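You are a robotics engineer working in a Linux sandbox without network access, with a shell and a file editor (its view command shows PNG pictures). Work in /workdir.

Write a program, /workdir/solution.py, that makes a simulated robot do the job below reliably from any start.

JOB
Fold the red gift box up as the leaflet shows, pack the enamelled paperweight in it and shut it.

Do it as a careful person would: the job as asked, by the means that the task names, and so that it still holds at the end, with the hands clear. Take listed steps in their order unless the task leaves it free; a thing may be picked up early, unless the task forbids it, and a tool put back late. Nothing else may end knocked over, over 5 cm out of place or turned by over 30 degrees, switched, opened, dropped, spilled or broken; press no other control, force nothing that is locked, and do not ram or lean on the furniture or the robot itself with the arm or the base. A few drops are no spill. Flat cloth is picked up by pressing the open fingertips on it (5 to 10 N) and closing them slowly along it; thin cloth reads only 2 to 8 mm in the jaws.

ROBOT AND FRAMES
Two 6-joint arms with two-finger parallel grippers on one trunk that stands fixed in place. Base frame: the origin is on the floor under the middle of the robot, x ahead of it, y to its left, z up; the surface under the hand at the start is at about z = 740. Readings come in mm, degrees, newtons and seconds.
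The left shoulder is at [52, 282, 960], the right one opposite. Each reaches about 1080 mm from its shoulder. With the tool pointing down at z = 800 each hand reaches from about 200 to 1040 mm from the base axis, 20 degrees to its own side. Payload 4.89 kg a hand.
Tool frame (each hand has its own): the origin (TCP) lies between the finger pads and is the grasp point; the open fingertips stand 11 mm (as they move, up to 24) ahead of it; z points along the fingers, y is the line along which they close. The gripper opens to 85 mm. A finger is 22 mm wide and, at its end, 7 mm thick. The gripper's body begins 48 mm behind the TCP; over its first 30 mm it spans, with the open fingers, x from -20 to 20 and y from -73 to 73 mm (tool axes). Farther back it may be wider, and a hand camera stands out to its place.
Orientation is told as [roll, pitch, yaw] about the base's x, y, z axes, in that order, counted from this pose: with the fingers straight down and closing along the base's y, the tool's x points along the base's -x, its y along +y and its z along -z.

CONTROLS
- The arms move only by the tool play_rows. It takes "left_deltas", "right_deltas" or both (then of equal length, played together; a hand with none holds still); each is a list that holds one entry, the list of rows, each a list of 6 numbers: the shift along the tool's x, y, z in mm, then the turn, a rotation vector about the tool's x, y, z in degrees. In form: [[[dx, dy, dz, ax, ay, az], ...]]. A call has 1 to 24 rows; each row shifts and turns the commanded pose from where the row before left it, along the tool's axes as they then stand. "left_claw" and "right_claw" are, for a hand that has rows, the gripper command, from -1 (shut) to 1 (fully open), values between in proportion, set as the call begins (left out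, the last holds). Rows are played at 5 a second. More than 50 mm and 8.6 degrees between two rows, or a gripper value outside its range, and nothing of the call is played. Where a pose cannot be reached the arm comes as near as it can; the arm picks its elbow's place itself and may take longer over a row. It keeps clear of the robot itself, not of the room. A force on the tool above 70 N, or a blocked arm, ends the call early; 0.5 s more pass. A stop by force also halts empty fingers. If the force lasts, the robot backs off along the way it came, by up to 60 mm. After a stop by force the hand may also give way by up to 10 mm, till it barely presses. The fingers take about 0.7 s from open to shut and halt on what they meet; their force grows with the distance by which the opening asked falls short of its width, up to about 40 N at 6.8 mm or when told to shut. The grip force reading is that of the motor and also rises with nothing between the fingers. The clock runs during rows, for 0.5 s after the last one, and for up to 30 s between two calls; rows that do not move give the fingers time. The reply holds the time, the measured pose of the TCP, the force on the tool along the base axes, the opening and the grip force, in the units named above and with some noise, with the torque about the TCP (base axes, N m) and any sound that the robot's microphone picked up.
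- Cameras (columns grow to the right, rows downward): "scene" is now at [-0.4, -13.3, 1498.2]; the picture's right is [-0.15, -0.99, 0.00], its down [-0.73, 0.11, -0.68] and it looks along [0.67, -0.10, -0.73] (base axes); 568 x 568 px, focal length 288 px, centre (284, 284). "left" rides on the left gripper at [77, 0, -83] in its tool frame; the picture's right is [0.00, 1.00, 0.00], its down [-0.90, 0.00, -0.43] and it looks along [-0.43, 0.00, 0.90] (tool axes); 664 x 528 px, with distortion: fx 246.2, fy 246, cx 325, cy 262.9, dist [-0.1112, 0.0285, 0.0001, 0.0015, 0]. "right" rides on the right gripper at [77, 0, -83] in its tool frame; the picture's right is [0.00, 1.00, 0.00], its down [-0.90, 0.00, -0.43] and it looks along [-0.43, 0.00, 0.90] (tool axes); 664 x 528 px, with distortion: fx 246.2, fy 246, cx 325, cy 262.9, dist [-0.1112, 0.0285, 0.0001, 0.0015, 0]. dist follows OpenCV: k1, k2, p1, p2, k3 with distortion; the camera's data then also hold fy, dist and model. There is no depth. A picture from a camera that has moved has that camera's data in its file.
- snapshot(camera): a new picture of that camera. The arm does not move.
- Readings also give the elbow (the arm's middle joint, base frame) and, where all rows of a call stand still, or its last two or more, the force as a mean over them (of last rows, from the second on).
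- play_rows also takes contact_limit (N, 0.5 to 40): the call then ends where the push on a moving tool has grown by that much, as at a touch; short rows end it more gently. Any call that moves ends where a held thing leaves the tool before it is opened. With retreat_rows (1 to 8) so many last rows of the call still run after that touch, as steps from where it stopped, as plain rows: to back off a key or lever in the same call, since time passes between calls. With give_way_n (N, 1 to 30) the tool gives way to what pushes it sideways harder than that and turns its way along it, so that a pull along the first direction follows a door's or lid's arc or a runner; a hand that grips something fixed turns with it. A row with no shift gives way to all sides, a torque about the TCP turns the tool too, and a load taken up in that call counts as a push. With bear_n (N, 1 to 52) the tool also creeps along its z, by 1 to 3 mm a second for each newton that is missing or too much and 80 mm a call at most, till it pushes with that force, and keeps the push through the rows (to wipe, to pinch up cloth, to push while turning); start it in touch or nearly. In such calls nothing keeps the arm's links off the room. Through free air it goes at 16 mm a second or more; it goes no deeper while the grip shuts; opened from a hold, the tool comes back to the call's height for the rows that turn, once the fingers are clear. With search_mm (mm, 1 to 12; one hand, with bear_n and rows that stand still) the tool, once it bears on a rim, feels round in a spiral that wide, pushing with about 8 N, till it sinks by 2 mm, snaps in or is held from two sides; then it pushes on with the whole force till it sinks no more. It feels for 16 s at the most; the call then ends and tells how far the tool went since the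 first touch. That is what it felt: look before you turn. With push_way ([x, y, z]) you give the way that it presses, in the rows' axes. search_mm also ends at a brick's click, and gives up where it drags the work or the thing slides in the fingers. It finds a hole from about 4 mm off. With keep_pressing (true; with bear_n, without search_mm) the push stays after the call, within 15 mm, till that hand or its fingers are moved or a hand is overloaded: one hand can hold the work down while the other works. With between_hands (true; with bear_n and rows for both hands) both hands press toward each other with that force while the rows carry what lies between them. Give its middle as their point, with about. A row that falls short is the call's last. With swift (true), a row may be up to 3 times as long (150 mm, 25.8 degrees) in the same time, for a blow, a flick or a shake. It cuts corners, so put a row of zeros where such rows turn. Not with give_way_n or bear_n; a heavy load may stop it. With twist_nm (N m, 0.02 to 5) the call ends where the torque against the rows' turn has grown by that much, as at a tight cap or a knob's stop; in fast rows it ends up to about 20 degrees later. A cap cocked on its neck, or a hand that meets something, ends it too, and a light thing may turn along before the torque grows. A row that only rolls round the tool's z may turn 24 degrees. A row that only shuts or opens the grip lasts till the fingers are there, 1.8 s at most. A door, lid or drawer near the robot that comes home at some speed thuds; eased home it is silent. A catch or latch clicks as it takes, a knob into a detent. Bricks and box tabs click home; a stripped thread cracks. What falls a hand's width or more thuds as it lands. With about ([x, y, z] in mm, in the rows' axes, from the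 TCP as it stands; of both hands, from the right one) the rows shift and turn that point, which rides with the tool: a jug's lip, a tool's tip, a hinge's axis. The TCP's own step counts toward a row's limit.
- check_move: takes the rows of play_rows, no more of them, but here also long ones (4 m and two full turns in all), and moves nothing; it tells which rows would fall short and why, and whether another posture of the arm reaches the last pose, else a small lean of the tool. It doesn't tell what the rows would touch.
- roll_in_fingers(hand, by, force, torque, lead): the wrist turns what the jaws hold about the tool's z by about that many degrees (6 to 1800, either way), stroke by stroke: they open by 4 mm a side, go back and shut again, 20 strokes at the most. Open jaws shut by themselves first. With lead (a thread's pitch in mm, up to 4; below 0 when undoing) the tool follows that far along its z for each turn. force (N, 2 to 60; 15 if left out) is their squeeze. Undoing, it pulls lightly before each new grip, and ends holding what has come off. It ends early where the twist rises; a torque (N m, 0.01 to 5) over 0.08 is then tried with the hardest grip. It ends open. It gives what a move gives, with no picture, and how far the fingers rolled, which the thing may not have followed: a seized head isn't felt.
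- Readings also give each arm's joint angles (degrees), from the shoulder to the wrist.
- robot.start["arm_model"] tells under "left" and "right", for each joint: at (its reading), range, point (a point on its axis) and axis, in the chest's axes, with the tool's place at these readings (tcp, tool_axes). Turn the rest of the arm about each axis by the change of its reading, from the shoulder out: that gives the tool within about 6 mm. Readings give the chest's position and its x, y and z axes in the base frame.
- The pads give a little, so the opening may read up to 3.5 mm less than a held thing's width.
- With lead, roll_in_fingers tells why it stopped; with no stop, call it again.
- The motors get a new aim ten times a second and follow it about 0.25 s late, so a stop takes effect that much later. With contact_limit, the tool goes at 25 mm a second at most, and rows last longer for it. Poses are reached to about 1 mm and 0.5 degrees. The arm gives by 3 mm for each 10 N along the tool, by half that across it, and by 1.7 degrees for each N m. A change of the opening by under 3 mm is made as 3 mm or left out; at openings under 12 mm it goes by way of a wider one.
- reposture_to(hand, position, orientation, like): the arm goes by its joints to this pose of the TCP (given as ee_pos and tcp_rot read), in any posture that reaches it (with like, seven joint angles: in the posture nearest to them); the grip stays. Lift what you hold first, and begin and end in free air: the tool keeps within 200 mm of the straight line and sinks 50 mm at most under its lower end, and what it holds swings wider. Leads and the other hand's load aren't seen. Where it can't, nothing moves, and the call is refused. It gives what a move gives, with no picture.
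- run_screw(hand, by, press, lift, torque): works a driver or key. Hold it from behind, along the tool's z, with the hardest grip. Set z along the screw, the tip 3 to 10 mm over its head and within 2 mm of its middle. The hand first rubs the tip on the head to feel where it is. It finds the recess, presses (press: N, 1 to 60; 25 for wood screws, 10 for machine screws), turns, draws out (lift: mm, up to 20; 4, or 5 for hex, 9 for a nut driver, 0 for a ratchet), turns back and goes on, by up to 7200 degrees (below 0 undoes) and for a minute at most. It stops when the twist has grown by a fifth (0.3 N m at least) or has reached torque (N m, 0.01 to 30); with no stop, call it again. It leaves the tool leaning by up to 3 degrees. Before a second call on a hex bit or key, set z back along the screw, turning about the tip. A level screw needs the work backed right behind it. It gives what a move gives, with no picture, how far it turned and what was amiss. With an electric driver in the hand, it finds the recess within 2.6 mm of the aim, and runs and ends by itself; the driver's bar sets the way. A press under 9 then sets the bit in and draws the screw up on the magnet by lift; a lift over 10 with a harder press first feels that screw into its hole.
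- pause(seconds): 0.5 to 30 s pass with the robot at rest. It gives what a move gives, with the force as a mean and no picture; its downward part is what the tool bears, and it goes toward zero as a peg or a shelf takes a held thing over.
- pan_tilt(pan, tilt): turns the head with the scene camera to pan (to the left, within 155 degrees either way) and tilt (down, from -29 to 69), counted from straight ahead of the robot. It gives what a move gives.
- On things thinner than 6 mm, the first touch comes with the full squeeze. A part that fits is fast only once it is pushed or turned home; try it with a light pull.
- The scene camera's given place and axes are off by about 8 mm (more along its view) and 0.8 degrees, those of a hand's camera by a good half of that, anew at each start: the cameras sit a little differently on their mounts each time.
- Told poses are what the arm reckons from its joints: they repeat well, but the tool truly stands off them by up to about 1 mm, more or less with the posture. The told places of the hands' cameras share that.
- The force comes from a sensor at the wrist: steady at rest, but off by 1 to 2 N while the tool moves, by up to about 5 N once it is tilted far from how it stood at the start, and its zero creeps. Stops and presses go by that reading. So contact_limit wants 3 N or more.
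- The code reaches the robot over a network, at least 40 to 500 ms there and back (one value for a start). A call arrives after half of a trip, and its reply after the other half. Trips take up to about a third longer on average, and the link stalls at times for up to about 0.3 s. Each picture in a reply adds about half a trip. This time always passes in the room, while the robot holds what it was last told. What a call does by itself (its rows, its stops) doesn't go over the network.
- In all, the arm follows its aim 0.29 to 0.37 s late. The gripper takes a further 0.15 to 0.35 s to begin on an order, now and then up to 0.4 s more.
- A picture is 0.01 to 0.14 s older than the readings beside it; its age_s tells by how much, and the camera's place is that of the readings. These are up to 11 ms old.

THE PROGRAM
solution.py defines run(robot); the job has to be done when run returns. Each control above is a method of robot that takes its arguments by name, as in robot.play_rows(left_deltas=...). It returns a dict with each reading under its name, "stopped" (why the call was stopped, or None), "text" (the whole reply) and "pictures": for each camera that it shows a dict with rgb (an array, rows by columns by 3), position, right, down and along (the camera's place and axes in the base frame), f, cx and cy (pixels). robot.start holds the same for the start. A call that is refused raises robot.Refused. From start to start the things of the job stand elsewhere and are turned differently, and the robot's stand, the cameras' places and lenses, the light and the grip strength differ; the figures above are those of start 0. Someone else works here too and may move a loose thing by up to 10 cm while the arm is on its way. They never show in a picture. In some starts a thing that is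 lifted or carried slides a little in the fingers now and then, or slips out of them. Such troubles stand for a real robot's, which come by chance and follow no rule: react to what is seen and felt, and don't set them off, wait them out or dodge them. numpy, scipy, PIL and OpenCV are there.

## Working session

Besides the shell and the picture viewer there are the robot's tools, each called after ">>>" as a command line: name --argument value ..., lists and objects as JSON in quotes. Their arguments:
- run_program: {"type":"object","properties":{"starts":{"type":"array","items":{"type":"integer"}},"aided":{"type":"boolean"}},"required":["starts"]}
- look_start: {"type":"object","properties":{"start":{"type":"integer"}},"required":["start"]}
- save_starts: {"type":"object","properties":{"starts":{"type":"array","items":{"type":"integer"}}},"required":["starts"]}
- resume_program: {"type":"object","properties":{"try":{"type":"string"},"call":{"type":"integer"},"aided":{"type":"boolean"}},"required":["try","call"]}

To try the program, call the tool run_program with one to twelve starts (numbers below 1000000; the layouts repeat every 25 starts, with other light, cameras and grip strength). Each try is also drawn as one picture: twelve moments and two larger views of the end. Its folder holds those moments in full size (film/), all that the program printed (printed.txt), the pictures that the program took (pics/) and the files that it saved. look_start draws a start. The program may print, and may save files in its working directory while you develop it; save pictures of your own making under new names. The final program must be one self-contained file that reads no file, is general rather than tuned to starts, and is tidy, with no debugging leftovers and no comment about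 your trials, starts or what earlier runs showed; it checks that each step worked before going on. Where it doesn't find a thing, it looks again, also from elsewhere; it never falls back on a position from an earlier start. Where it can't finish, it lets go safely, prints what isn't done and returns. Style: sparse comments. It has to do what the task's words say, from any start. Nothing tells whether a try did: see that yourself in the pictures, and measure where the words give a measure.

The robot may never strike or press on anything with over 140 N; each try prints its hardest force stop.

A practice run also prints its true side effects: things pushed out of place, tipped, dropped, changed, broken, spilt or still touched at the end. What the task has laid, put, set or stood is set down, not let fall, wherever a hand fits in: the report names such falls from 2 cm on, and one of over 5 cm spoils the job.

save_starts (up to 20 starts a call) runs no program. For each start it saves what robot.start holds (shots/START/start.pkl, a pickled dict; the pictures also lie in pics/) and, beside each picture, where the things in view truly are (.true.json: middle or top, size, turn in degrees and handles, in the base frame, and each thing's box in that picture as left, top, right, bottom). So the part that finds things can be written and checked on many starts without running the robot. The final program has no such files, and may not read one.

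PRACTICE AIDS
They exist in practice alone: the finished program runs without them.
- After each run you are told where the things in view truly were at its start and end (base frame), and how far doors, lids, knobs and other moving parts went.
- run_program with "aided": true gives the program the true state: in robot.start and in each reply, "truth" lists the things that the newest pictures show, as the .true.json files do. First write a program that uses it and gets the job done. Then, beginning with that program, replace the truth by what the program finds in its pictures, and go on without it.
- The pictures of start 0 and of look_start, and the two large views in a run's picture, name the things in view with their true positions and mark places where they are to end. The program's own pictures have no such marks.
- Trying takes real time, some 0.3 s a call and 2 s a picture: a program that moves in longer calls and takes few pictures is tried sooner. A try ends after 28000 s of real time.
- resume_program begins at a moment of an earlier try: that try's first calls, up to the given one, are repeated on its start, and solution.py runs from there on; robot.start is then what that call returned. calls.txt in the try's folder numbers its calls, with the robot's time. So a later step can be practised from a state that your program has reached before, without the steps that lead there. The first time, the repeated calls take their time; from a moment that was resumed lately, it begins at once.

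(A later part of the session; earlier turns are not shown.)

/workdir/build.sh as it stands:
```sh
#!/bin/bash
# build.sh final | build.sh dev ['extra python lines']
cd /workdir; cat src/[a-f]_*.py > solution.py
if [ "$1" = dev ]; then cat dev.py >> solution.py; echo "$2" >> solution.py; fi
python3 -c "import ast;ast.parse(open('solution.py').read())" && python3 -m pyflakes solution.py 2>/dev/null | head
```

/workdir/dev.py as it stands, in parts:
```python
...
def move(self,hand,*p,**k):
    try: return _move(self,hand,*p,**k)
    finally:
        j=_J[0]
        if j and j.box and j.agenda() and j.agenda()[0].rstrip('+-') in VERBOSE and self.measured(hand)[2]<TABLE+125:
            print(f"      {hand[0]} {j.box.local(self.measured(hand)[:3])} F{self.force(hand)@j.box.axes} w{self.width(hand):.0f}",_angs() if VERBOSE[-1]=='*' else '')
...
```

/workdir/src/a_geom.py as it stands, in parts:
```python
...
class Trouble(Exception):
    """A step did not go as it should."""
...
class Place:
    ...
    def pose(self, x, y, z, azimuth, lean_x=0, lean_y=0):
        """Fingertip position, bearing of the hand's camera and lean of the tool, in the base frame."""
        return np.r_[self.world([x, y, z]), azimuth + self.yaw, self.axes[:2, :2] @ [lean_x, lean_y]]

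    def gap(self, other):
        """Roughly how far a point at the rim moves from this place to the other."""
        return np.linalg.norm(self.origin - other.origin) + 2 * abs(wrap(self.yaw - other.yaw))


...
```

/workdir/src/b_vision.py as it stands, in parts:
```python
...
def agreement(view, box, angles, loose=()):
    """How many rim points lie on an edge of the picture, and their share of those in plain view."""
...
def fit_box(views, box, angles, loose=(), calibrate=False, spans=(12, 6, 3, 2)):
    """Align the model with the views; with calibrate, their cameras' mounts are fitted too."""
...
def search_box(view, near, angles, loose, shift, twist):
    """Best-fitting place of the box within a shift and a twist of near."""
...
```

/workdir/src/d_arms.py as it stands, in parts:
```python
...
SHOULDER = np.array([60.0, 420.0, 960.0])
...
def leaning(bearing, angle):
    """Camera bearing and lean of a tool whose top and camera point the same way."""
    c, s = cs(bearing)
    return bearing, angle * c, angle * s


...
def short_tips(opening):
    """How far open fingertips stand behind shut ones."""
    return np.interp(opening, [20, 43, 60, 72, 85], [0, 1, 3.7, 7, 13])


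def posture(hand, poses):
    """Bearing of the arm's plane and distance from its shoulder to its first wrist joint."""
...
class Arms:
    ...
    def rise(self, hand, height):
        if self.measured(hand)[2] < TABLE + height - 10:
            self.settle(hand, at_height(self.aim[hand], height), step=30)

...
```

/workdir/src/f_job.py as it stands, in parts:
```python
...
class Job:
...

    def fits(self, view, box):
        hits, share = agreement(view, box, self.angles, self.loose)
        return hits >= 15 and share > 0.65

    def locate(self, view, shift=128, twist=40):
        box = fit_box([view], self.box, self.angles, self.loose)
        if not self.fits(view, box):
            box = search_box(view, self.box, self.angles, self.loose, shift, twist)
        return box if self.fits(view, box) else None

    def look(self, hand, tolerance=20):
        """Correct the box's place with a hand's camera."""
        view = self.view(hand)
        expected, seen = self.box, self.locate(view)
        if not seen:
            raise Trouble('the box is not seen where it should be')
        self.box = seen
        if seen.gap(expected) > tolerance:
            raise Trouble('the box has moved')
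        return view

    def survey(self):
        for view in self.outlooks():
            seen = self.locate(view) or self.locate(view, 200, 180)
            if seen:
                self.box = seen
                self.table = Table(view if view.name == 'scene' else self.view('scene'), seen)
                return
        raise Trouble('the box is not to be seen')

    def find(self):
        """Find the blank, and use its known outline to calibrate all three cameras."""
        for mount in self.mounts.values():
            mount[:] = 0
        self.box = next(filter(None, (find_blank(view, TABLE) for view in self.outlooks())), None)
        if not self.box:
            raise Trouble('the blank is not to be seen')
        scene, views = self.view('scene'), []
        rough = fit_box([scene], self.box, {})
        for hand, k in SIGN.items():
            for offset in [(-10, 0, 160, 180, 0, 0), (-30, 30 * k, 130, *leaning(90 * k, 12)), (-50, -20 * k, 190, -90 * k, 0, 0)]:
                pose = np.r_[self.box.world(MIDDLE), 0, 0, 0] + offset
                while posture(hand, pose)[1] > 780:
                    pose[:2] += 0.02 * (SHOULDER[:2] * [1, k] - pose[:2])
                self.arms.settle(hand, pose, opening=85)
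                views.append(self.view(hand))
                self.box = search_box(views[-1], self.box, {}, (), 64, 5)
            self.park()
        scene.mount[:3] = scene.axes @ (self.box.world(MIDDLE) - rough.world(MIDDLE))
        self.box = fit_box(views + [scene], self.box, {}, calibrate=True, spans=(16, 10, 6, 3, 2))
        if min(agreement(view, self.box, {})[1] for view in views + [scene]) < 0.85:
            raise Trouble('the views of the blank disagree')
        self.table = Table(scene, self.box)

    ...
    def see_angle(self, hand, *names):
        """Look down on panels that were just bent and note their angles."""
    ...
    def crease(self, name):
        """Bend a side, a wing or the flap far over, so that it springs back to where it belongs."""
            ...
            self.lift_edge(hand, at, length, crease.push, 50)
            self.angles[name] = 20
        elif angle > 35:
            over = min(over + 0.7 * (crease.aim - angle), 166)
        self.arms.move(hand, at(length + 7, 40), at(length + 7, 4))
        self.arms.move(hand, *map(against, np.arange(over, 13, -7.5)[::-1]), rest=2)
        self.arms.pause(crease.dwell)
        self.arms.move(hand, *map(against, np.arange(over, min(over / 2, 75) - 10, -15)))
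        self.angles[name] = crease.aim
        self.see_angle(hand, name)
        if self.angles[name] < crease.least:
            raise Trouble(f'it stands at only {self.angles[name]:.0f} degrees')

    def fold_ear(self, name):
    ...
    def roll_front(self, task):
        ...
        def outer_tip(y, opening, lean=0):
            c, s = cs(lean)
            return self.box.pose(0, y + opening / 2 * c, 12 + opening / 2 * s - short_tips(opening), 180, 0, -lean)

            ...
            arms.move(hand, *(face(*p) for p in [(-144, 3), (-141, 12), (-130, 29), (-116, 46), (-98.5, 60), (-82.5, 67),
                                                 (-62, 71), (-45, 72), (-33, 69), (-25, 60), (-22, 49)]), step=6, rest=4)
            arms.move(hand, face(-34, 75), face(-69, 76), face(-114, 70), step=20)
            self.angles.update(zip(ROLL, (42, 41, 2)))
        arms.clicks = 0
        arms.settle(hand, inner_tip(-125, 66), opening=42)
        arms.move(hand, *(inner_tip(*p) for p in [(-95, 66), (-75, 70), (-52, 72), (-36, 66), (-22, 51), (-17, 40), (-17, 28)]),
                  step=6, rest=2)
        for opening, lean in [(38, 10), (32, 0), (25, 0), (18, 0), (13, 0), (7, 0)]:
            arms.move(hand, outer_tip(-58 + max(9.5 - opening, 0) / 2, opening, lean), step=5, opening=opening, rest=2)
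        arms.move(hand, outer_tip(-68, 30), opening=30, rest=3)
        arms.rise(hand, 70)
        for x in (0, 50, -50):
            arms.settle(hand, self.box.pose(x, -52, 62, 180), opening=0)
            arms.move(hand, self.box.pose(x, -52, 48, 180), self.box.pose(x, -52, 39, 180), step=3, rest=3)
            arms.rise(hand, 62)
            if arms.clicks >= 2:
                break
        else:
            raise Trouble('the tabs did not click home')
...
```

```bash
cd /workdir && sed -n 1,75p runs/037*/printed.txt | sed 's/ s+=.*be-=9[0-9]$//' | cut -c1-200
```

```text
   calib {'scene': [17.1, 3.5, -45.5, 0.1, -0.9, -0.4], 'left': [2.2, 2.0, -2.9, -0.3, 0.2, -0.9], 'right': [-2.2, 1.2, -5.7, -0.1, 0.2, -0.3]} err[0.7 0.2]0.9 edge 539
* find [0.0-53] box[720.  63.]-112 est  | true 
* side+ [52.8-114] box[720.  66.]-112 est s+=92 | true s+=89 fe+=-22 be+=-22
     l22:223/0.98 d1 err[-0.4 -1. ]0.8 ; r29:154/0.99 d1 err[-0.3 -2.2]0.8 ; r46:112/0.80 d1 err[-0.2 -2. ]0.7
   carry [720.  66.]-112 -> [688.  40.]0 got [686.  38.]0
* side- [114.5-212] box[690.  41.]0 est s-=88 | true s+=89 fe+=-22 be+=-22 s-=88 fe-=-16 be-=-16
     r50:174/0.85 d1 err[-0.8 -1.4]0.6 ; r58:195/0.88 d3 err[-1.4 -1.3]0.5 ; r61:157/0.92 d2 err[ 0.  -0.6]0.5 ; l68:149/0.98 d3 err[0.7 2. ]0.4 ; l84:126/0.82 d2 err[0.6 1.3]0.4
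* front ear+ [212.4-256] box[689.  39.]1 est s+=80 fe+=93 | true fw=-1 wt=1 iw=1 s+=83 fe+=92 be+=-22 s-=88 fe-=-16 be-=-16
     l88:119/0.67 d1 err[0.6 0.8]0.6 ; r95:98/0.88 d4 err[-1.3 -2.3]0.7 ; r102:122/0.80 d1 err[-1.1 -1.2]0.6
* front ear- [256.0-277] box[689.  40.]1 est s-=81 fe-=96 | true fw=-1 wt=1 iw=1 s+=83 fe+=92 be+=-22 s-=81 fe-=94 be-=-16
     r104:117/0.84 d3 err[-1.   2.1]0.6 ; r111:141/0.91 d2 err[-0.4 -0. ]0.6
* back ear+ [277.4-333] box[690.  39.]1 est s+=88 be+=98 | true s+=90 fe+=92 be+=94 s-=81 fe-=94 be-=-16
     r115:194/0.95 d1 err[-1.4 -0.5]0.7 ; l122:88/0.86 d3 err[ 0.8 -1.9]0.8 ; l129:173/0.94 d2 err[ 0.6 -0.3]0.6 ; l136:104/0.94 d1 err[ 0.3 -1.3]0.8
* back ear- [333.1-368] box[691.  42.]0 est s-=90 be-=94 | true bw=-1 l=1
     l138:125/0.89 d4 err[1.6 1.5]0.6 ; l145:164/0.99 d1 err[0.8 0.2]0.6 ; l152:131/0.97 d2 err[0.4 1.6]0.5
      r [  -3.7 -127.4  111.6] F[-1.  -0.1  0.1] w0 bw=-1
      l [-0.1 28.1 61.2] F[ 0.5  0.8 -1.1] w0 bw=-1
      l [-0.2 27.5 16.8] F[ 0.9  1.5 -0.9] w0 bw=-1
      l [-0.  28.5  9.1] F[ 0.5  1.1 -1. ] w0 bw=-1
      l [ 0.2 27.6  7.4] F[-9.3  2.8 33.6] w0
      l [ 0.3 27.6  7.3] F[-2.2  0.8 39.1] w0
      r [  -0.5 -165.1   59.7] F[ 0.4 -0.7 -0.2] w0
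      r [  -0.6 -164.9    9.5] F[-0.  -0.9 -0.7] w0
      r [   0.4 -164.    -0.4] F[-0.2 -1.4  2.5] w0
      r [   0.1 -160.5    1.5] F[ 0.1 -0.9 -0.2] w0
      r [   0.4 -159.     1.2] F[ 0.9 -3.2  0.3] w0
      r [   0.3 -158.8    1. ] F[-0.2 -8.6  1.2] w0
      r [   0.3 -158.8    1. ] F[ -1.3 -11.6   3.7] w0
      r [   0.4 -158.6    1.1] F[ -1.6 -14.1   3.6] w0
      r [   1.1 -142.9   36.8] F[ 0.3 -9.7  3.8] w0 fw=2 wt=32 iw=15
      r [   0.3 -164.8   47.6] F[-0.  -0.6  0. ] w0 wt=11 iw=-1
      r [   0.2 -164.6    3.9] F[-0.6 -0.7  0.2] w0 wt=11 iw=-1
      r [ -0.  -31.9  49.5] F[ 1.8 -1.3  2.9] w0 fw=82 wt=83 iw=10
      r [   0.6 -123.9   70.4] F[-0.2 -0.4 -0.3] w0 fw=42 wt=43 iw=2
      r [   0.  -143.9   56.4] F[-0.9 -0.1  0.6] w41 fw=42 wt=43 iw=2
      r [  1.6 -36.6  21. ] F[-0.9 -5.8  8.6] w43 fw=91 wt=97 iw=13
      r [  0.7 -38.1  15.4] F[ 1.8 -1.6  4.1] w39 fw=91 wt=98 iw=29
      r [  0.8 -41.   13.3] F[ 1.5 -2.6  5.2] w33 fw=91 wt=98 iw=41
   STOP stopped in row 3 (right hand): the held thing left the tool; the commanded pose is now the measured one
      r [  0.4 -44.9  12.6] F[1.7 2.3 0.7] w26 fw=90 wt=98 iw=53
      r [  0.2 -47.5  12.6] F[-1.2  4.9  1.1] w22 fw=88 wt=96 iw=62
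      r [  0.2 -48.9  12.8] F[1.1 8.1 0.3] w19 fw=88 wt=86 iw=77
      r [  0.4 -50.9  13.5] F[-0.7  5.9  1.8] w15 fw=89 wt=76 iw=94
      r [  0.7 -51.9  11.7] F[0.6 1.7 0.8] w31 fw=88 wt=71 iw=88
      r [ -0.  -53.2  70.2] F[-0.  -0.8  0. ] w30 fw=52 wt=57 iw=53
      r [ -0.  -52.1  62.3] F[ 0.5 -0.8  0. ] w0 fw=52 wt=57 iw=53
      r [  0.6 -51.6  45.2] F[-0.9  0.4 12.5] w0 fw=51 wt=63 iw=59
      r [ -0.4 -51.8  61.6] F[ 0.3 -0.7 -0.1] w0 fw=51 wt=57 iw=53
      r [ 50.6 -52.8  62.1] F[-0.3 -0.7  0.4] w0 fw=51 wt=57 iw=53
      r [ 49.9 -51.6  45.1] F[-3.8 -1.6 12.2] w0 fw=50 wt=63 iw=60
      r [ 49.7 -52.   61.9] F[-0.  -0.5 -0.1] w0 fw=50 wt=57 iw=53
      r [-49.7 -51.6  62.4] F[-0.2 -0.6 -0.2] w0 fw=50 wt=57 iw=53
      r [-50.4 -51.4  45.3] F[-3.6 -2.  14. ] w0 fw=50 wt=64 iw=60
      r [-50.3 -52.1  61.6] F[-0.1 -0.7 -0.4] w0 fw=50 wt=57 iw=53
* front wall [367.7-474] box[688.  40.]0 est fw=42 | true fw=50 wt=57 iw=53
     l156:144/0.99 d2 err[-0.6  0.5]0.4 ; r163:105/0.92 d2 err[-2.4  0.8]0.6
front wall: the tabs did not click home
      l [  0.3  27.9 109.7] F[ 0.7  1.6 -1.4] w0 fw=50 wt=57 iw=53
   survey [691.  42.] 0 err[-0.1  0.7]0.4
      l [ 0.9 27.7 61.1] F[ 1.1  1.3 -1. ] w0 fw=50 wt=57 iw=53
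      l [ 1.4 27.7 17.1] F[ 0.8  1.2 -0.5] w0 fw=50 wt=57 iw=53
      l [-0.4 27.6  8.4] F[ 1.1  1.9 -0.6] w0 fw=50 wt=57 iw=53
      l [-0.4 27.7  7.4] F[-8.4  3.5 34. ] w0 fw=50 wt=57 iw=53
      l [-0.3 27.8  7.3] F[-3.9  2.3 40.3] w0 fw=50 wt=57 iw=53
* front wall [486.4-504] box[680.  28.]12 est fw=42 | true fw=50 wt=57 iw=53
     l205:90/0.98 d1 err[-0.7  0.4]0.4 ; r212:17/0.94 d40 err[-10.9 -12.9]12.3
front wall: the box has moved
      l [ 16.3  37.6 111. ] F[ 0.8  1.3 -1.5] w0 fw=50 wt=57 iw=53
   survey [691.  42.] 0 err[-0.1  0.9]0.4
      l [ 0.3 28.5 60.2] F[ 0.5  1.4 -0.8] w0 fw=50 wt=57 iw=53
      l [ 0.5 27.9 16.2] F[ 0.9  1.2 -0.5] w0 fw=50 wt=57 iw=53
      l [-0.3 28.3  8.9] F[ 1.5  1.2 -0.8] w0 fw=50 wt=57 iw=53
      l [-0.1 28.1  7.1] F[-9.   2.7 34.1] w0 fw=50 wt=57 iw=53
      l [ 0.  28.1  7.1] F[-4.3  1.4 39.9] w0 fw=50 wt=57 iw=53
* front wall [514.3-533] box[681.  27.]11 est fw=42 | true fw=50 wt=57 iw=53
```

```bash
cd /workdir && python3 - <<'E'
s=open('src/f_job.py').read()
old=s[s.index("    def fits(self"):s.index("    def survey(self)")]
new='''    def locate(self, view, shift=128, twist=40):
        """The box in a view, sought ever farther from where it was; None if too little of it shows."""
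        state = self.angles, self.loose
        for attempt in (lambda: fit_box([view], self.box, *state, spans=(5, 3, 2)),
                        lambda: fit_box([view], self.box, *state),
                        lambda: search_box(view, self.box, *state, shift, twist)):
            box = attempt()
            hits, share = agreement(view, box, *state)
            if hits >= 35 and share > 0.75:
                return box
        return None

    def look(self, hand, tolerance=20):
        """Correct the box's place with a hand's camera; while it is pinned, a poor view may pass."""
        view = self.view(hand)
        seen = self.locate(view)
        if seen:
            expected, self.box = self.box, seen
            if seen.gap(expected) > tolerance:
                raise Trouble('the box has moved')
        elif self.pin is None:
            raise Trouble('the box is not seen where it should be')
        return view

'''
s=s.replace(old,new)
s=s.replace('''            for offset in [(-10, 0, 160, 180, 0, 0), (-30, 30 * k, 130, *leaning(90 * k, 12)), (-50, -20 * k, 190, -90 * k, 0, 0)]:
''','''            for offset in [(-20, 90 * k, 130, *leaning(90 * k, 20)), (-10, 0, 140, 180, 0, 0),
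                           (-50, -70 * k, 160, -90 * k, 0, 0), (-90, 20 * k, 180, 180, -15, 0)]:
''')
s=s.replace('''                while posture(hand, pose)[1] > 780:
                    pose[:2] += 0.02 * (SHOULDER[:2] * [1, k] - pose[:2])
''','''                while not 170 < posture(hand, pose)[1] < 780:
                    pose[:2] += 0.05 * ([500, 150 * k] - pose[:2])
''')
s=s.replace('''        self.angles[name] = crease.aim
        self.see_angle(hand, name)
''','''        self.angles[name] = crease.aim
        if name.startswith('side'):
            self.angles.update({ear + name[-1]: -19 for ear in ('front ear', 'back ear')})
        self.see_angle(hand, name)
''')
old=s[s.index("        for opening, lean in [(38, 10)"):s.index("        arms.rise(hand, 70)")]
new='''        for opening, lean in [(38, 10), (32, 0), (25, 0)]:
            arms.move(hand, outer_tip(-58, opening, lean), step=5, opening=opening, rest=2)
        for _ in range(8):
            width = arms.width(hand)
            if width < 10.5:
                break
            arms.move(hand, outer_tip(-58.5, max(width - 6, 8)), step=3, opening=max(width - 12, 0), rest=4)
        arms.move(hand, outer_tip(-68, 30), opening=30, rest=3)
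'''
s=s.replace(old,new).replace("12 + opening / 2 * s - short_tips(opening)","9 + opening / 2 * s - short_tips(opening)")
open('src/f_job.py','w').write(s)
E
cat > res.sh <<'E'
#!/bin/bash
# res.sh RUN STATEPATTERN 'extra' : builds the dev program and prints the call to resume from
cd /workdir; d=$(ls -d runs/$1*); f=$(ls $d/state_$2*.pkl | head -1); t=$(echo $f | sed 's/.*_\([0-9]*\).pkl/\1/')
./build.sh dev "RESUME='/workdir/$f'; $3"
echo $d $f; awk -v t=$t '{if ($2>t-3 && $2<t+3) print}' $d/calls.txt
E
chmod +x res.sh; ./res.sh 037 front_wall_368 "VERBOSE=('front wall','*'); STOP_AFTER='front wall'"; head -5 runs/037*/calls.txt
```

```text
runs/037_start4 runs/037_start4/state_front_wall_368.pkl
150 365.6 s play_rows
151 367.7 s play_rows
152 368.0 s snapshot
153 370.5 s play_rows
1 3.0 s play_rows
2 6.3 s play_rows
3 6.7 s snapshot
4 8.3 s snapshot
5 12.1 s play_rows
```

```bash
cd /workdir && ls && ls runs | tail -5 && wc -l src/*.py && cat build.sh res.sh dev.py
```

```text
build.sh
dev.py
exp.py
exp_close.py
exp_pinch.py
last.sh
lib0.py
mont.py
pics
res.sh
runs
shots
show.py
solution.py
src
start0
tmp
util.py
033_start11
034_start11
035_start4
036_start11
037_start4
  134 src/a_geom.py
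  166 src/b_vision.py
  109 src/c_scene.py
  137 src/d_arms.py
  132 src/e_plan.py
  563 src/f_job.py
 1241 total
#!/bin/bash
# build.sh final | build.sh dev ['extra python lines']
cd /workdir; cat src/[a-f]_*.py > solution.py
if [ "$1" = dev ]; then cat dev.py >> solution.py; echo "$2" >> solution.py; fi
python3 -c "import ast;ast.parse(open('solution.py').read())" && python3 -m pyflakes solution.py 2>/dev/null | head
#!/bin/bash
# res.sh RUN STATEPATTERN 'extra' : builds the dev program and prints the call to resume from
cd /workdir; d=$(ls -d runs/$1*); f=$(ls $d/state_$2*.pkl | head -1); t=$(echo $f | sed 's/.*_\([0-9]*\).pkl/\1/')
./build.sh dev "RESUME='/workdir/$f'; $3"
echo $d $f; awk -v t=$t '{if ($2>t-3 && $2<t+3) print}' $d/calls.txt


# ======== development overlay ========
import pickle, os, time, traceback
np.set_printoptions(precision=1, suppress=True, linewidth=220)
RESUME = None
STOP_AFTER = None
VERBOSE = ()
_T = {}
_SH = {'left side':'side-','right side':'side+','left front ear':'front ear-','right front ear':'front ear+','left back ear':'back ear-','right back ear':'back ear+','left lid wing':'wing-','right lid wing':'wing+','lid flap':'flap'}
def _short(n): return ''.join(w[0] for w in n.rstrip('+-').split())+(n[-1] if n[-1] in '+-' else '') if n!='flap' else 'fl'
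def _truth(r):
    t=r.get('truth')
    if t:
        t=t['things'] if isinstance(t,dict) else t
        for x in t:
            n=x['name'].replace('red gift box ',''); _T[_SH.get(n,n)]=x
        _T['fresh']={_SH.get(x['name'].replace('red gift box ',''),x['name'].replace('red gift box ','')) for x in t}
def _angs(): return ' '.join(f"{_short(n)}={_T[n]['now']:.0f}" for n in PANELS if n in _T and abs(_T[n].get('now',0))>.6)
def _true_box():
    b=_T.get('red gift box')
    if not b: return None
    P=[(0,0)];Q=[b['centre'][:2]]
    for n in ('side-','side+','front wall','back wall'):
        if n in _T['fresh']: P.append(PANELS[n][1][:2]);Q.append(_T[n]['pivot'][:2])
    P=np.array(P,float);Q=np.array(Q,float); a=[np.radians(b['yaw'])]
    if len(P)>2:
        H=(P-P.mean(0)).T@(Q-Q.mean(0)); a.append(np.arctan2(H[0,1]-H[1,0],H[0,0]+H[1,1]))
    yaw=np.degrees(np.angle(np.exp(1j*np.array(a)).sum()))
    return Place(*(Q-P@turn([0,0,yaw])[:2,:2].T).mean(0),yaw,TABLE)
def _err(box):
    t=_true_box()
    return '' if t is None else f"err{t.local(box.origin)[:2]}{wrap(box.yaw-t.yaw):.1f}"
class _Robot:
    def __init__(s,r): s._r=r; s.start=r.start; s.Refused=r.Refused; s.n=0; s.pics=0; s.clock=0; s.top=0
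    def __getattr__(s,k):
        f=getattr(s._r,k)
        def g(**a):
            r=f(**a); _truth(r); s.n+=1; s.clock=r.get('clock',s.clock)
            if r.get('stopped') and 'as was asked' not in r['stopped']: print('   STOP',r['stopped'][:110])
            for l in r['text'].splitlines():
                if l.startswith('heard'): print('  ',l,f'[{s.clock:.0f}]')
            return r
        return g
_look,_do,_move,_find,_see,_survey=Job.look,Job.do,Arms.move,Job.find,Job.see_angle,Job.survey
_J=[None]; _LK=[]
def _save(job,view,tag):
    d=dict(job.__dict__); keep={k:d[k] for k in('mounts','box','angles','loose')}
    keep['box']=(*job.box.origin[:2],job.box.yaw); keep['camera']=view.name; keep['truth']={k:v for k,v in _T.items()}
    keep['position']=view.position; keep['tag']=tag
    pickle.dump(keep,open(f'look_{job.robot.n:03d}.pkl','wb'))
def look(self,hand,**k):
    b=self.box; v0=self.view; got=[]
    self.view=lambda c:(got.append(v0(c)),got[-1])[1]
    try: return _look(self,hand,**k)
    finally:
        del self.view
        h,s=agreement(got[0],self.box,self.angles,self.loose)
        _LK.append(f"{hand[0]}{self.robot.n}:{h}/{s:.2f} d{self.box.gap(b):.0f} {_err(self.box)}"); _save(self,got[0],self.agenda()[0])
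def do(self,task):
    _J[0]=self; _LK.clear(); t0=self.robot.clock
    st={k:v for k,v in self.__dict__.items() if k not in('robot','arms','box','table')}
    st['box']=self.box and (*self.box.origin[:2],self.box.yaw); st['table']=self.table and self.table.__dict__; st['aim']=self.arms.aim
    pickle.dump(st,open(f"state_{task.replace(' ','_')}_{t0:.0f}.pkl",'wb'))
    try: _do(self,task)
    finally:
        est=' '.join(f'{_short(n)}={a:.0f}' for n,a in self.angles.items() if n in (task,'side'+task[-1]) or (task=='shut' and n=='lid'))
        print(f"* {task} [{t0:.1f}-{self.robot.clock:.0f}] box{self.box.origin[:2].round() if self.box else ''}{self.box.yaw if self.box else 0:.0f} est {est} | true {_angs()}")
        if _LK: print('    ',' ; '.join(_LK))
    if task==STOP_AFTER: raise SystemExit
def move(self,hand,*p,**k):
    try: return _move(self,hand,*p,**k)
    finally:
        j=_J[0]
        if j and j.box and j.agenda() and j.agenda()[0].rstrip('+-') in VERBOSE and self.measured(hand)[2]<TABLE+125:
            print(f"      {hand[0]} {j.box.local(self.measured(hand)[:3])} F{self.force(hand)@j.box.axes} w{self.width(hand):.0f}",_angs() if VERBOSE[-1]=='*' else '')
def find(self):
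    _find(self); print('   calib',{k:v.round(1).tolist() for k,v in self.mounts.items()},_err(self.box),'edge',round(self.table.edge))
def survey(self):
    _survey(self); print('   survey',self.box.origin[:2].round(),round(self.box.yaw),_err(self.box))
Job.look,Job.do,Arms.move,Job.find,Job.survey=look,do,move,find,survey
for _n in('carry','slide'):
    def _w(f,n):
        def g(self,goal,*a):
            print(f'   {n} {self.box.origin[:2].round()}{self.box.yaw:.0f} -> {goal.origin[:2]}{goal.yaw:.0f}',end=' ')
            try: f(self,goal,*a)
            finally: print(f'got {self.box.origin[:2].round()}{self.box.yaw:.0f}')
        return g
    setattr(Job,_n,_w(getattr(Job,_n),_n))
_fw=find_weight
def find_weight(view,near,shift):
    p=_fw(view,near,shift); w=_T.get('enamelled paperweight')
    print('   weight',view.name,p and p.origin[:2].round(),(p.origin[:2]-w['centre'][:2],round(wrap(2*(p.yaw-w['yaw']))/2)) if p and w else '')
    return p
_init,_run=Job.__init__,run
def init(self,robot):
    _init(self,robot)
    if RESUME:
        st=pickle.load(open(RESUME,'rb')); self.arms.aim=st.pop('aim')
        st['box']=Place(*st['box'],TABLE); t=Table.__new__(Table); t.__dict__.update(st['table']); st['table']=t
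        self.__dict__.update(st); robot.clock=robot.start['clock']
Job.__init__=init
def run(robot):
    try: _run(_Robot(robot))
    except SystemExit: pass
```

```bash
cd /workdir && cat src/a_geom.py src/b_vision.py
```

```text
"""Fold the red gift box, pack the paperweight in it and shut the lid."""
import re
from collections import namedtuple

import cv2
import numpy as np
from scipy.optimize import least_squares
from scipy.spatial.transform import Rotation

LEFT, RIGHT = 'left', 'right'
OTHER = {LEFT: RIGHT, RIGHT: LEFT}
SIGN = {LEFT: 1, RIGHT: -1}
TIP = 24.0      # shut fingertips ahead of the TCP
CARD = 2.7      # thickness of the card
HOVER = 130.0   # fingertip height for looking and travelling
TABLE = 740.0
WEIGHT_HEIGHT = 22.0
BEAM = 180.0    # the robot's own frame reaches this far ahead


class Trouble(Exception):
    """A step did not go as it should."""


def cs(degrees):
    return np.cos(np.radians(degrees)), np.sin(np.radians(degrees))


def wrap(degrees, low=-180.0):
    return (degrees - low) % 360.0 + low


def turn(vector):
    """Rotation matrix of a rotation vector in degrees."""
    return Rotation.from_rotvec(np.asarray(vector, float), degrees=True).as_matrix()


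class Place:
    """A frame lying on the table."""

    def __init__(self, x, y, yaw, z):
        self.origin = np.array([x, y, z], float)
        self.yaw = yaw
        self.axes = turn([0, 0, yaw])

    def world(self, points):
        return np.asarray(points, float) @ self.axes.T + self.origin

    def local(self, points):
        return (np.asarray(points, float) - self.origin) @ self.axes

    def child(self, x, y, yaw):
        return Place(*self.world([x, y, 0])[:2], self.yaw + yaw, self.origin[2])

    def pose(self, x, y, z, azimuth, lean_x=0, lean_y=0):
        """Fingertip position, bearing of the hand's camera and lean of the tool, in the base frame."""
        return np.r_[self.world([x, y, z]), azimuth + self.yaw, self.axes[:2, :2] @ [lean_x, lean_y]]

    def gap(self, other):
        """Roughly how far a point at the rim moves from this place to the other."""
        return np.linalg.norm(self.origin - other.origin) + 2 * abs(wrap(self.yaw - other.yaw))


def mirrored(half):
    return half + [(-x, y) for x, y in reversed(half)]


def blank_panels():
    """Parent, hinge (x, y, outward bearing) and outline of each panel; +y points to the lid."""
    panels = {
        'base': (None, None, mirrored([(91.5, -56.5), (91.5, 56.5)])),
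        'front wall': ('base', (0, -56.5, -90), mirrored([(93, -99.6), (93, -56.5)])),
        'wall top': ('front wall', (0, -99.6, -90), mirrored([(88.5, -106.4), (88.5, -99.6)])),
        'inner wall': ('wall top', (0, -106.4, -90), mirrored(
            [(33, -147.5), (35, -151), (66, -151), (68, -147.5), (86, -147.5), (88.3, -106.4)])),
        'back wall': ('base', (0, 56.5, 90), mirrored([(91.7, 56.5), (91.7, 99.6)])),
        'lid': ('back wall', (0, 99.6, 90), mirrored([(87.5, 99.6), (87.5, 203)])),
        'flap': ('lid', (0, 203, 90), mirrored([(82, 203), (70.5, 238.5)])),
    }
    for s, end in ((1, '+'), (-1, '-')):
        def outline(*points):
            return [(s * x, y) for x, y in points][::s]
        out = 90 - 90 * s
        panels['side' + end] = ('base', (s * 91.5, 0, out), outline(
            (91.5, -53.8), (134.7, -53.8), (134.7, 53.8), (91.5, 53.8)))
        panels['front ear' + end] = ('side' + end, (s * 114, -53.3, -90), outline(
            (94.7, -109.5), (123, -109.5), (133, -91), (133, -53.3), (94.7, -53.3)))
        panels['back ear' + end] = ('side' + end, (s * 114, 53.3, 90), outline(
            (94.7, 53.3), (133, 53.3), (133, 84), (124, 103), (94.7, 103)))
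        panels['wing' + end] = ('lid', (s * 87, 164, out), outline(
            (87, 106), (99, 112), (109, 121), (117, 132), (122.5, 145), (122.5, 183), (87, 196.5)))
    return panels


PANELS = blank_panels()
ENDS = {'+': 1, '-': -1}
CUT_EDGES = {'flap': ((-66, 238.5), (66, 238.5))}
for end, s in ENDS.items():
    CUT_EDGES.update({'side' + end: ((s * 134.7, -48), (s * 134.7, 48)),
                      'front ear' + end: ((s * 133, -68), (s * 133, -90)),
                      'back ear' + end: ((s * 133, 66), (s * 133, 84)),
                      'wing' + end: ((s * 122.5, 148), (s * 122.5, 181))})


def along_outline(outline, spacing):
    """Points on an outline and their outward normals."""
    points, normals = [], []
    corners = np.array(outline, float)
    for a, b in zip(corners, np.roll(corners, -1, 0)):
        length = np.linalg.norm(b - a)
        count = int(np.ceil(length / spacing))
        points += [a + (b - a) * (k + 0.5) / count for k in range(count)]
        normals += [np.array([b[1] - a[1], a[0] - b[0]]) / length] * count
    return np.array(points), np.array(normals)


def fold_frames(angles):
    """For each panel, the turn and shift that take its flat drawing to the box frame."""
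    frames = {'base': (np.eye(3), np.array([0, 0, CARD / 2]))}
    for name, (parent, hinge, _) in PANELS.items():
        if parent:
            c, s = cs(hinge[2])
            bend = turn(np.array([s, -c, 0]) * angles.get(name, 0.0))
            point = np.array([hinge[0], hinge[1], 0.0])
            axes, shift = frames[parent]
            frames[name] = (axes @ bend, shift + axes @ (point - bend @ point))
    return frames


def on_panel(frame, flat):
    return np.asarray(flat, float) @ frame[0][:, :2].T + frame[1]


RIMS = {name: along_outline(panel[2], 6.0) for name, panel in PANELS.items()}


# ---------------------------------------------------------------- seeing

RED = 0.27      # redness that parts the card from the table
MOUNT_ERROR = {'scene': (10.0, 1.0), LEFT: (5.0, 0.6), RIGHT: (5.0, 0.6)}


def sample(image, pixels, outside=np.nan):
    flat = np.float32(pixels).reshape(-1, 2)
    pad = -len(flat) % 512
    grid = np.r_[flat, np.zeros((pad, 2), np.float32)].reshape(-1, 512, 2)
    values = cv2.remap(image, grid, None, cv2.INTER_LINEAR, borderValue=(outside,) * 4)
    return values.reshape(-1, *image.shape[2:])[:len(flat)].reshape(pixels.shape[:-1] + image.shape[2:])


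class View:
    """A picture with its camera; mount corrects the told place and axes."""

    def __init__(self, name, picture, mount):
        self.name, self.mount = name, mount
        self.rgb = cv2.GaussianBlur(np.float32(picture['rgb']), (0, 0), 0.6)
        self.position = np.array(picture['position'], float)
        self.axes = np.array([picture[k] for k in ('right', 'down', 'along')], float)
        self.focal = np.array([picture['f'], picture.get('fy', picture['f'])])
        self.centre = np.array([picture['cx'], picture['cy']])
        self.dist = picture.get('dist', np.zeros(5))
        red, green = self.rgb[..., 0], self.rgb[..., 1]
        self.redness = (red - green) / (red + green + 20)
        self.clear = np.float32((self.redness < RED) & (green > 55))

    def project(self, points):
        d = ((points - self.position) @ self.axes.T - self.mount[:3]) @ turn(self.mount[3:])
        depth = np.maximum(d[..., 2], 10.0)
        x, y = np.clip(d[..., 0] / depth, -3, 3), np.clip(d[..., 1] / depth, -3, 3)
        k1, k2, p1, p2, k3 = self.dist
        r = x * x + y * y
        gain = 1 + r * (k1 + r * (k2 + r * k3))
        return np.stack([x * gain + 2 * p1 * x * y + p2 * (r + 2 * x * x),
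                         y * gain + 2 * p2 * x * y + p1 * (r + 2 * y * y)], -1) * self.focal + self.centre

    def from_above(self, place, xs, ys, height=0.0):
        """The picture as it lies in a level plane; rows follow xs and columns ys."""
        grid = np.stack(np.meshgrid(xs, ys, [height], indexing='ij'), -1)[:, :, 0]
        return sample(self.rgb, self.project(place.world(grid)), 0)

    def evidence(self):
        """1 on card, -1 on what is plainly not card, 0 on dark things such as the grippers."""
        return np.float32(self.redness > RED) - self.clear


def silhouette(view, box, angles, loose=()):
    """Box-frame points on the rim of the card as the view sees it, with outward picture normals."""
    frames = fold_frames(angles)
    eye = box.local(view.position)
    cover = np.zeros(view.redness.shape, np.uint8)
    points, normals = [], []
    for name, (rim, out) in RIMS.items():
        axes, shift = frames[name]
        face = axes[:, 2] * np.sign((eye - shift) @ axes[:, 2]) * CARD / 2
        spots = on_panel(frames[name], rim) + face
        pixels = view.project(box.world(spots))
        cv2.fillPoly(cover, [np.int32(np.round(pixels))], 1)
        if name in loose:
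            continue
        way = view.project(box.world(spots + out[:, ::-1] * [-1, 1] @ axes[:, :2].T)) - pixels
        across = way[:, ::-1] * [1, -1] / (np.linalg.norm(way, axis=1, keepdims=True) + 1e-9)
        beyond = view.project(box.world(spots + out @ axes[:, :2].T)) - pixels
        points.append(spots)
        normals.append(across * np.sign((across * beyond).sum(1, keepdims=True)))
    points, normals = np.vstack(points), np.vstack(normals)
    pixels = view.project(box.world(points))
    probes = pixels[:, None] + normals[:, None] * np.array([[2.0], [4.5]])
    keep = sample(np.float32(cover), probes).max(1) < 0.5
    return points[keep], normals[keep]


def find_edges(view, pixels, normals, span):
    """Offset of the nearest step from card to background along each normal; nan where there is none."""
    steps = np.arange(-span - 3, span + 4.1, 0.5)
    probes = pixels[:, None] + normals[:, None] * steps[:, None]
    level = sample(view.redness, probes) - RED
    clear = sample(view.clear, probes, 0)
    inner, outer = level[:, 4:-9], level[:, 5:-8]
    step = (inner > 0) & (outer <= 0) & (level[:, :-13] > 0) & (clear[:, 13:] > 0.5)
    offsets = steps[4:-9] + 0.5 * inner / np.where(step, inner - outer, 1)
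    nearest = np.where(step, np.abs(offsets), np.inf).argmin(1)
    rows = np.arange(len(pixels))
    return np.where(step[rows, nearest], offsets[rows, nearest], np.nan)


def agreement(view, box, angles, loose=()):
    """How many rim points lie on an edge of the picture, and their share of those in plain view."""
    points, normals = silhouette(view, box, angles, loose)
    pixels = view.project(box.world(points))
    hits = np.abs(find_edges(view, pixels, normals, 2.5)) < 2.5
    misses = (sample(view.clear, pixels - 3 * normals, 0) > 0.5) | (sample(view.redness, pixels + 4 * normals) > RED)
    return hits.sum(), hits.sum() / max((hits | misses).sum(), 1)


def fit_box(views, box, angles, loose=(), calibrate=False, spans=(12, 6, 3, 2)):
    """Align the model with the views; with calibrate, their cameras' mounts are fitted too."""
    mounts = {view.name: view.mount for view in views} if calibrate else {}
    start = np.r_[box.origin[:2], box.yaw, np.zeros(6 * len(mounts))]
    spread = np.concatenate([[30.0, 30.0, 10.0]] + [np.repeat(MOUNT_ERROR[name], 3) for name in mounts])
    values = np.concatenate([start[:3], *mounts.values()])

    def placed(v):
        for k, mount in enumerate(mounts.values()):
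            mount[:] = v[3 + 6 * k:9 + 6 * k]
        return Place(*v[:3], box.origin[2])

    for span in spans:
        now, matches = placed(values), []
        for view in views:
            points, normals = silhouette(view, now, angles, loose)
            pixels = view.project(now.world(points))
            offsets = find_edges(view, pixels, normals, span)
            ok = np.isfinite(offsets)
            scale = 1 / np.hypot(1, points[ok, 2] / 20) / (span / 4)
            matches.append((view, points[ok], normals[ok], (pixels * normals).sum(1)[ok] + offsets[ok], scale))

        def errors(v):
            trial = placed(v)
            gaps = np.concatenate([((view.project(trial.world(p)) * n).sum(1) - aim) * scale
                                   for view, p, n, aim, scale in matches])
            return np.r_[gaps / (1 + gaps ** 2 / 2) ** 0.3, (v - start) / spread]

        values = least_squares(errors, values, x_scale=spread, max_nfev=12).x
    return placed(values)


def search_box(view, near, angles, loose, shift, twist):
    """Best-fitting place of the box within a shift and a twist of near."""
    frames = fold_frames(angles)
    spots = np.vstack([on_panel(frames[name], 0.85 * rim[::3] + 0.15 * rim.mean(0))
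                       for name, (rim, _) in RIMS.items() if name not in loose])
    evidence = cv2.GaussianBlur(view.evidence(), (0, 0), 1.5)
    reach = np.arange(-shift, shift + 1, 8.0)
    shifts = np.stack(np.meshgrid(reach, reach, [0.0]), -1).reshape(-1, 1, 3)
    found = []
    for yaw in near.yaw + np.arange(-twist, twist + 1, 5.0):
        points = Place(*near.origin[:2], yaw, near.origin[2]).world(spots)
        scores = sample(evidence, view.project(points + shifts), 0).mean(1)
        x, y, z = near.origin + shifts[scores.argmax(), 0]
        found.append((scores.max(), Place(x, y, wrap(yaw), z)))
    found.sort(key=lambda item: -item[0])
    rivals = [place for _, place in found if abs(wrap(place.yaw - found[0][1].yaw)) > 30]
    fits = [fit_box([view], place, angles, loose) for place in [found[0][1]] + rivals[:1]]
    return max(fits, key=lambda place: np.prod(agreement(view, place, angles, loose)))


def find_blank(view, height):
    """The flat blank anywhere on the table, or None."""
    xs, ys = np.arange(150, 1200, 4.0), np.arange(-650, 650, 4.0)
    top = view.from_above(Place(0, 0, 0, height), xs, ys, CARD)
    red = np.uint8((top[..., 0] - top[..., 1]) / (top[..., 0] + top[..., 1] + 20) > RED)
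    red = cv2.morphologyEx(red, cv2.MORPH_OPEN, np.ones((5, 5), np.uint8))
    count, _, stats, middles = cv2.connectedComponentsWithStats(red)
    for blob in 1 + np.argsort(-stats[1:, cv2.CC_STAT_AREA])[:2]:
        near = Place(xs[0] + 4 * middles[blob, 1], ys[0] + 4 * middles[blob, 0], 0, height)
        box = search_box(view, near, {}, (), 88, 180)
        hits, share = agreement(view, box, {})
        if hits > 90 and share > 0.7:
            return box
    return None
```

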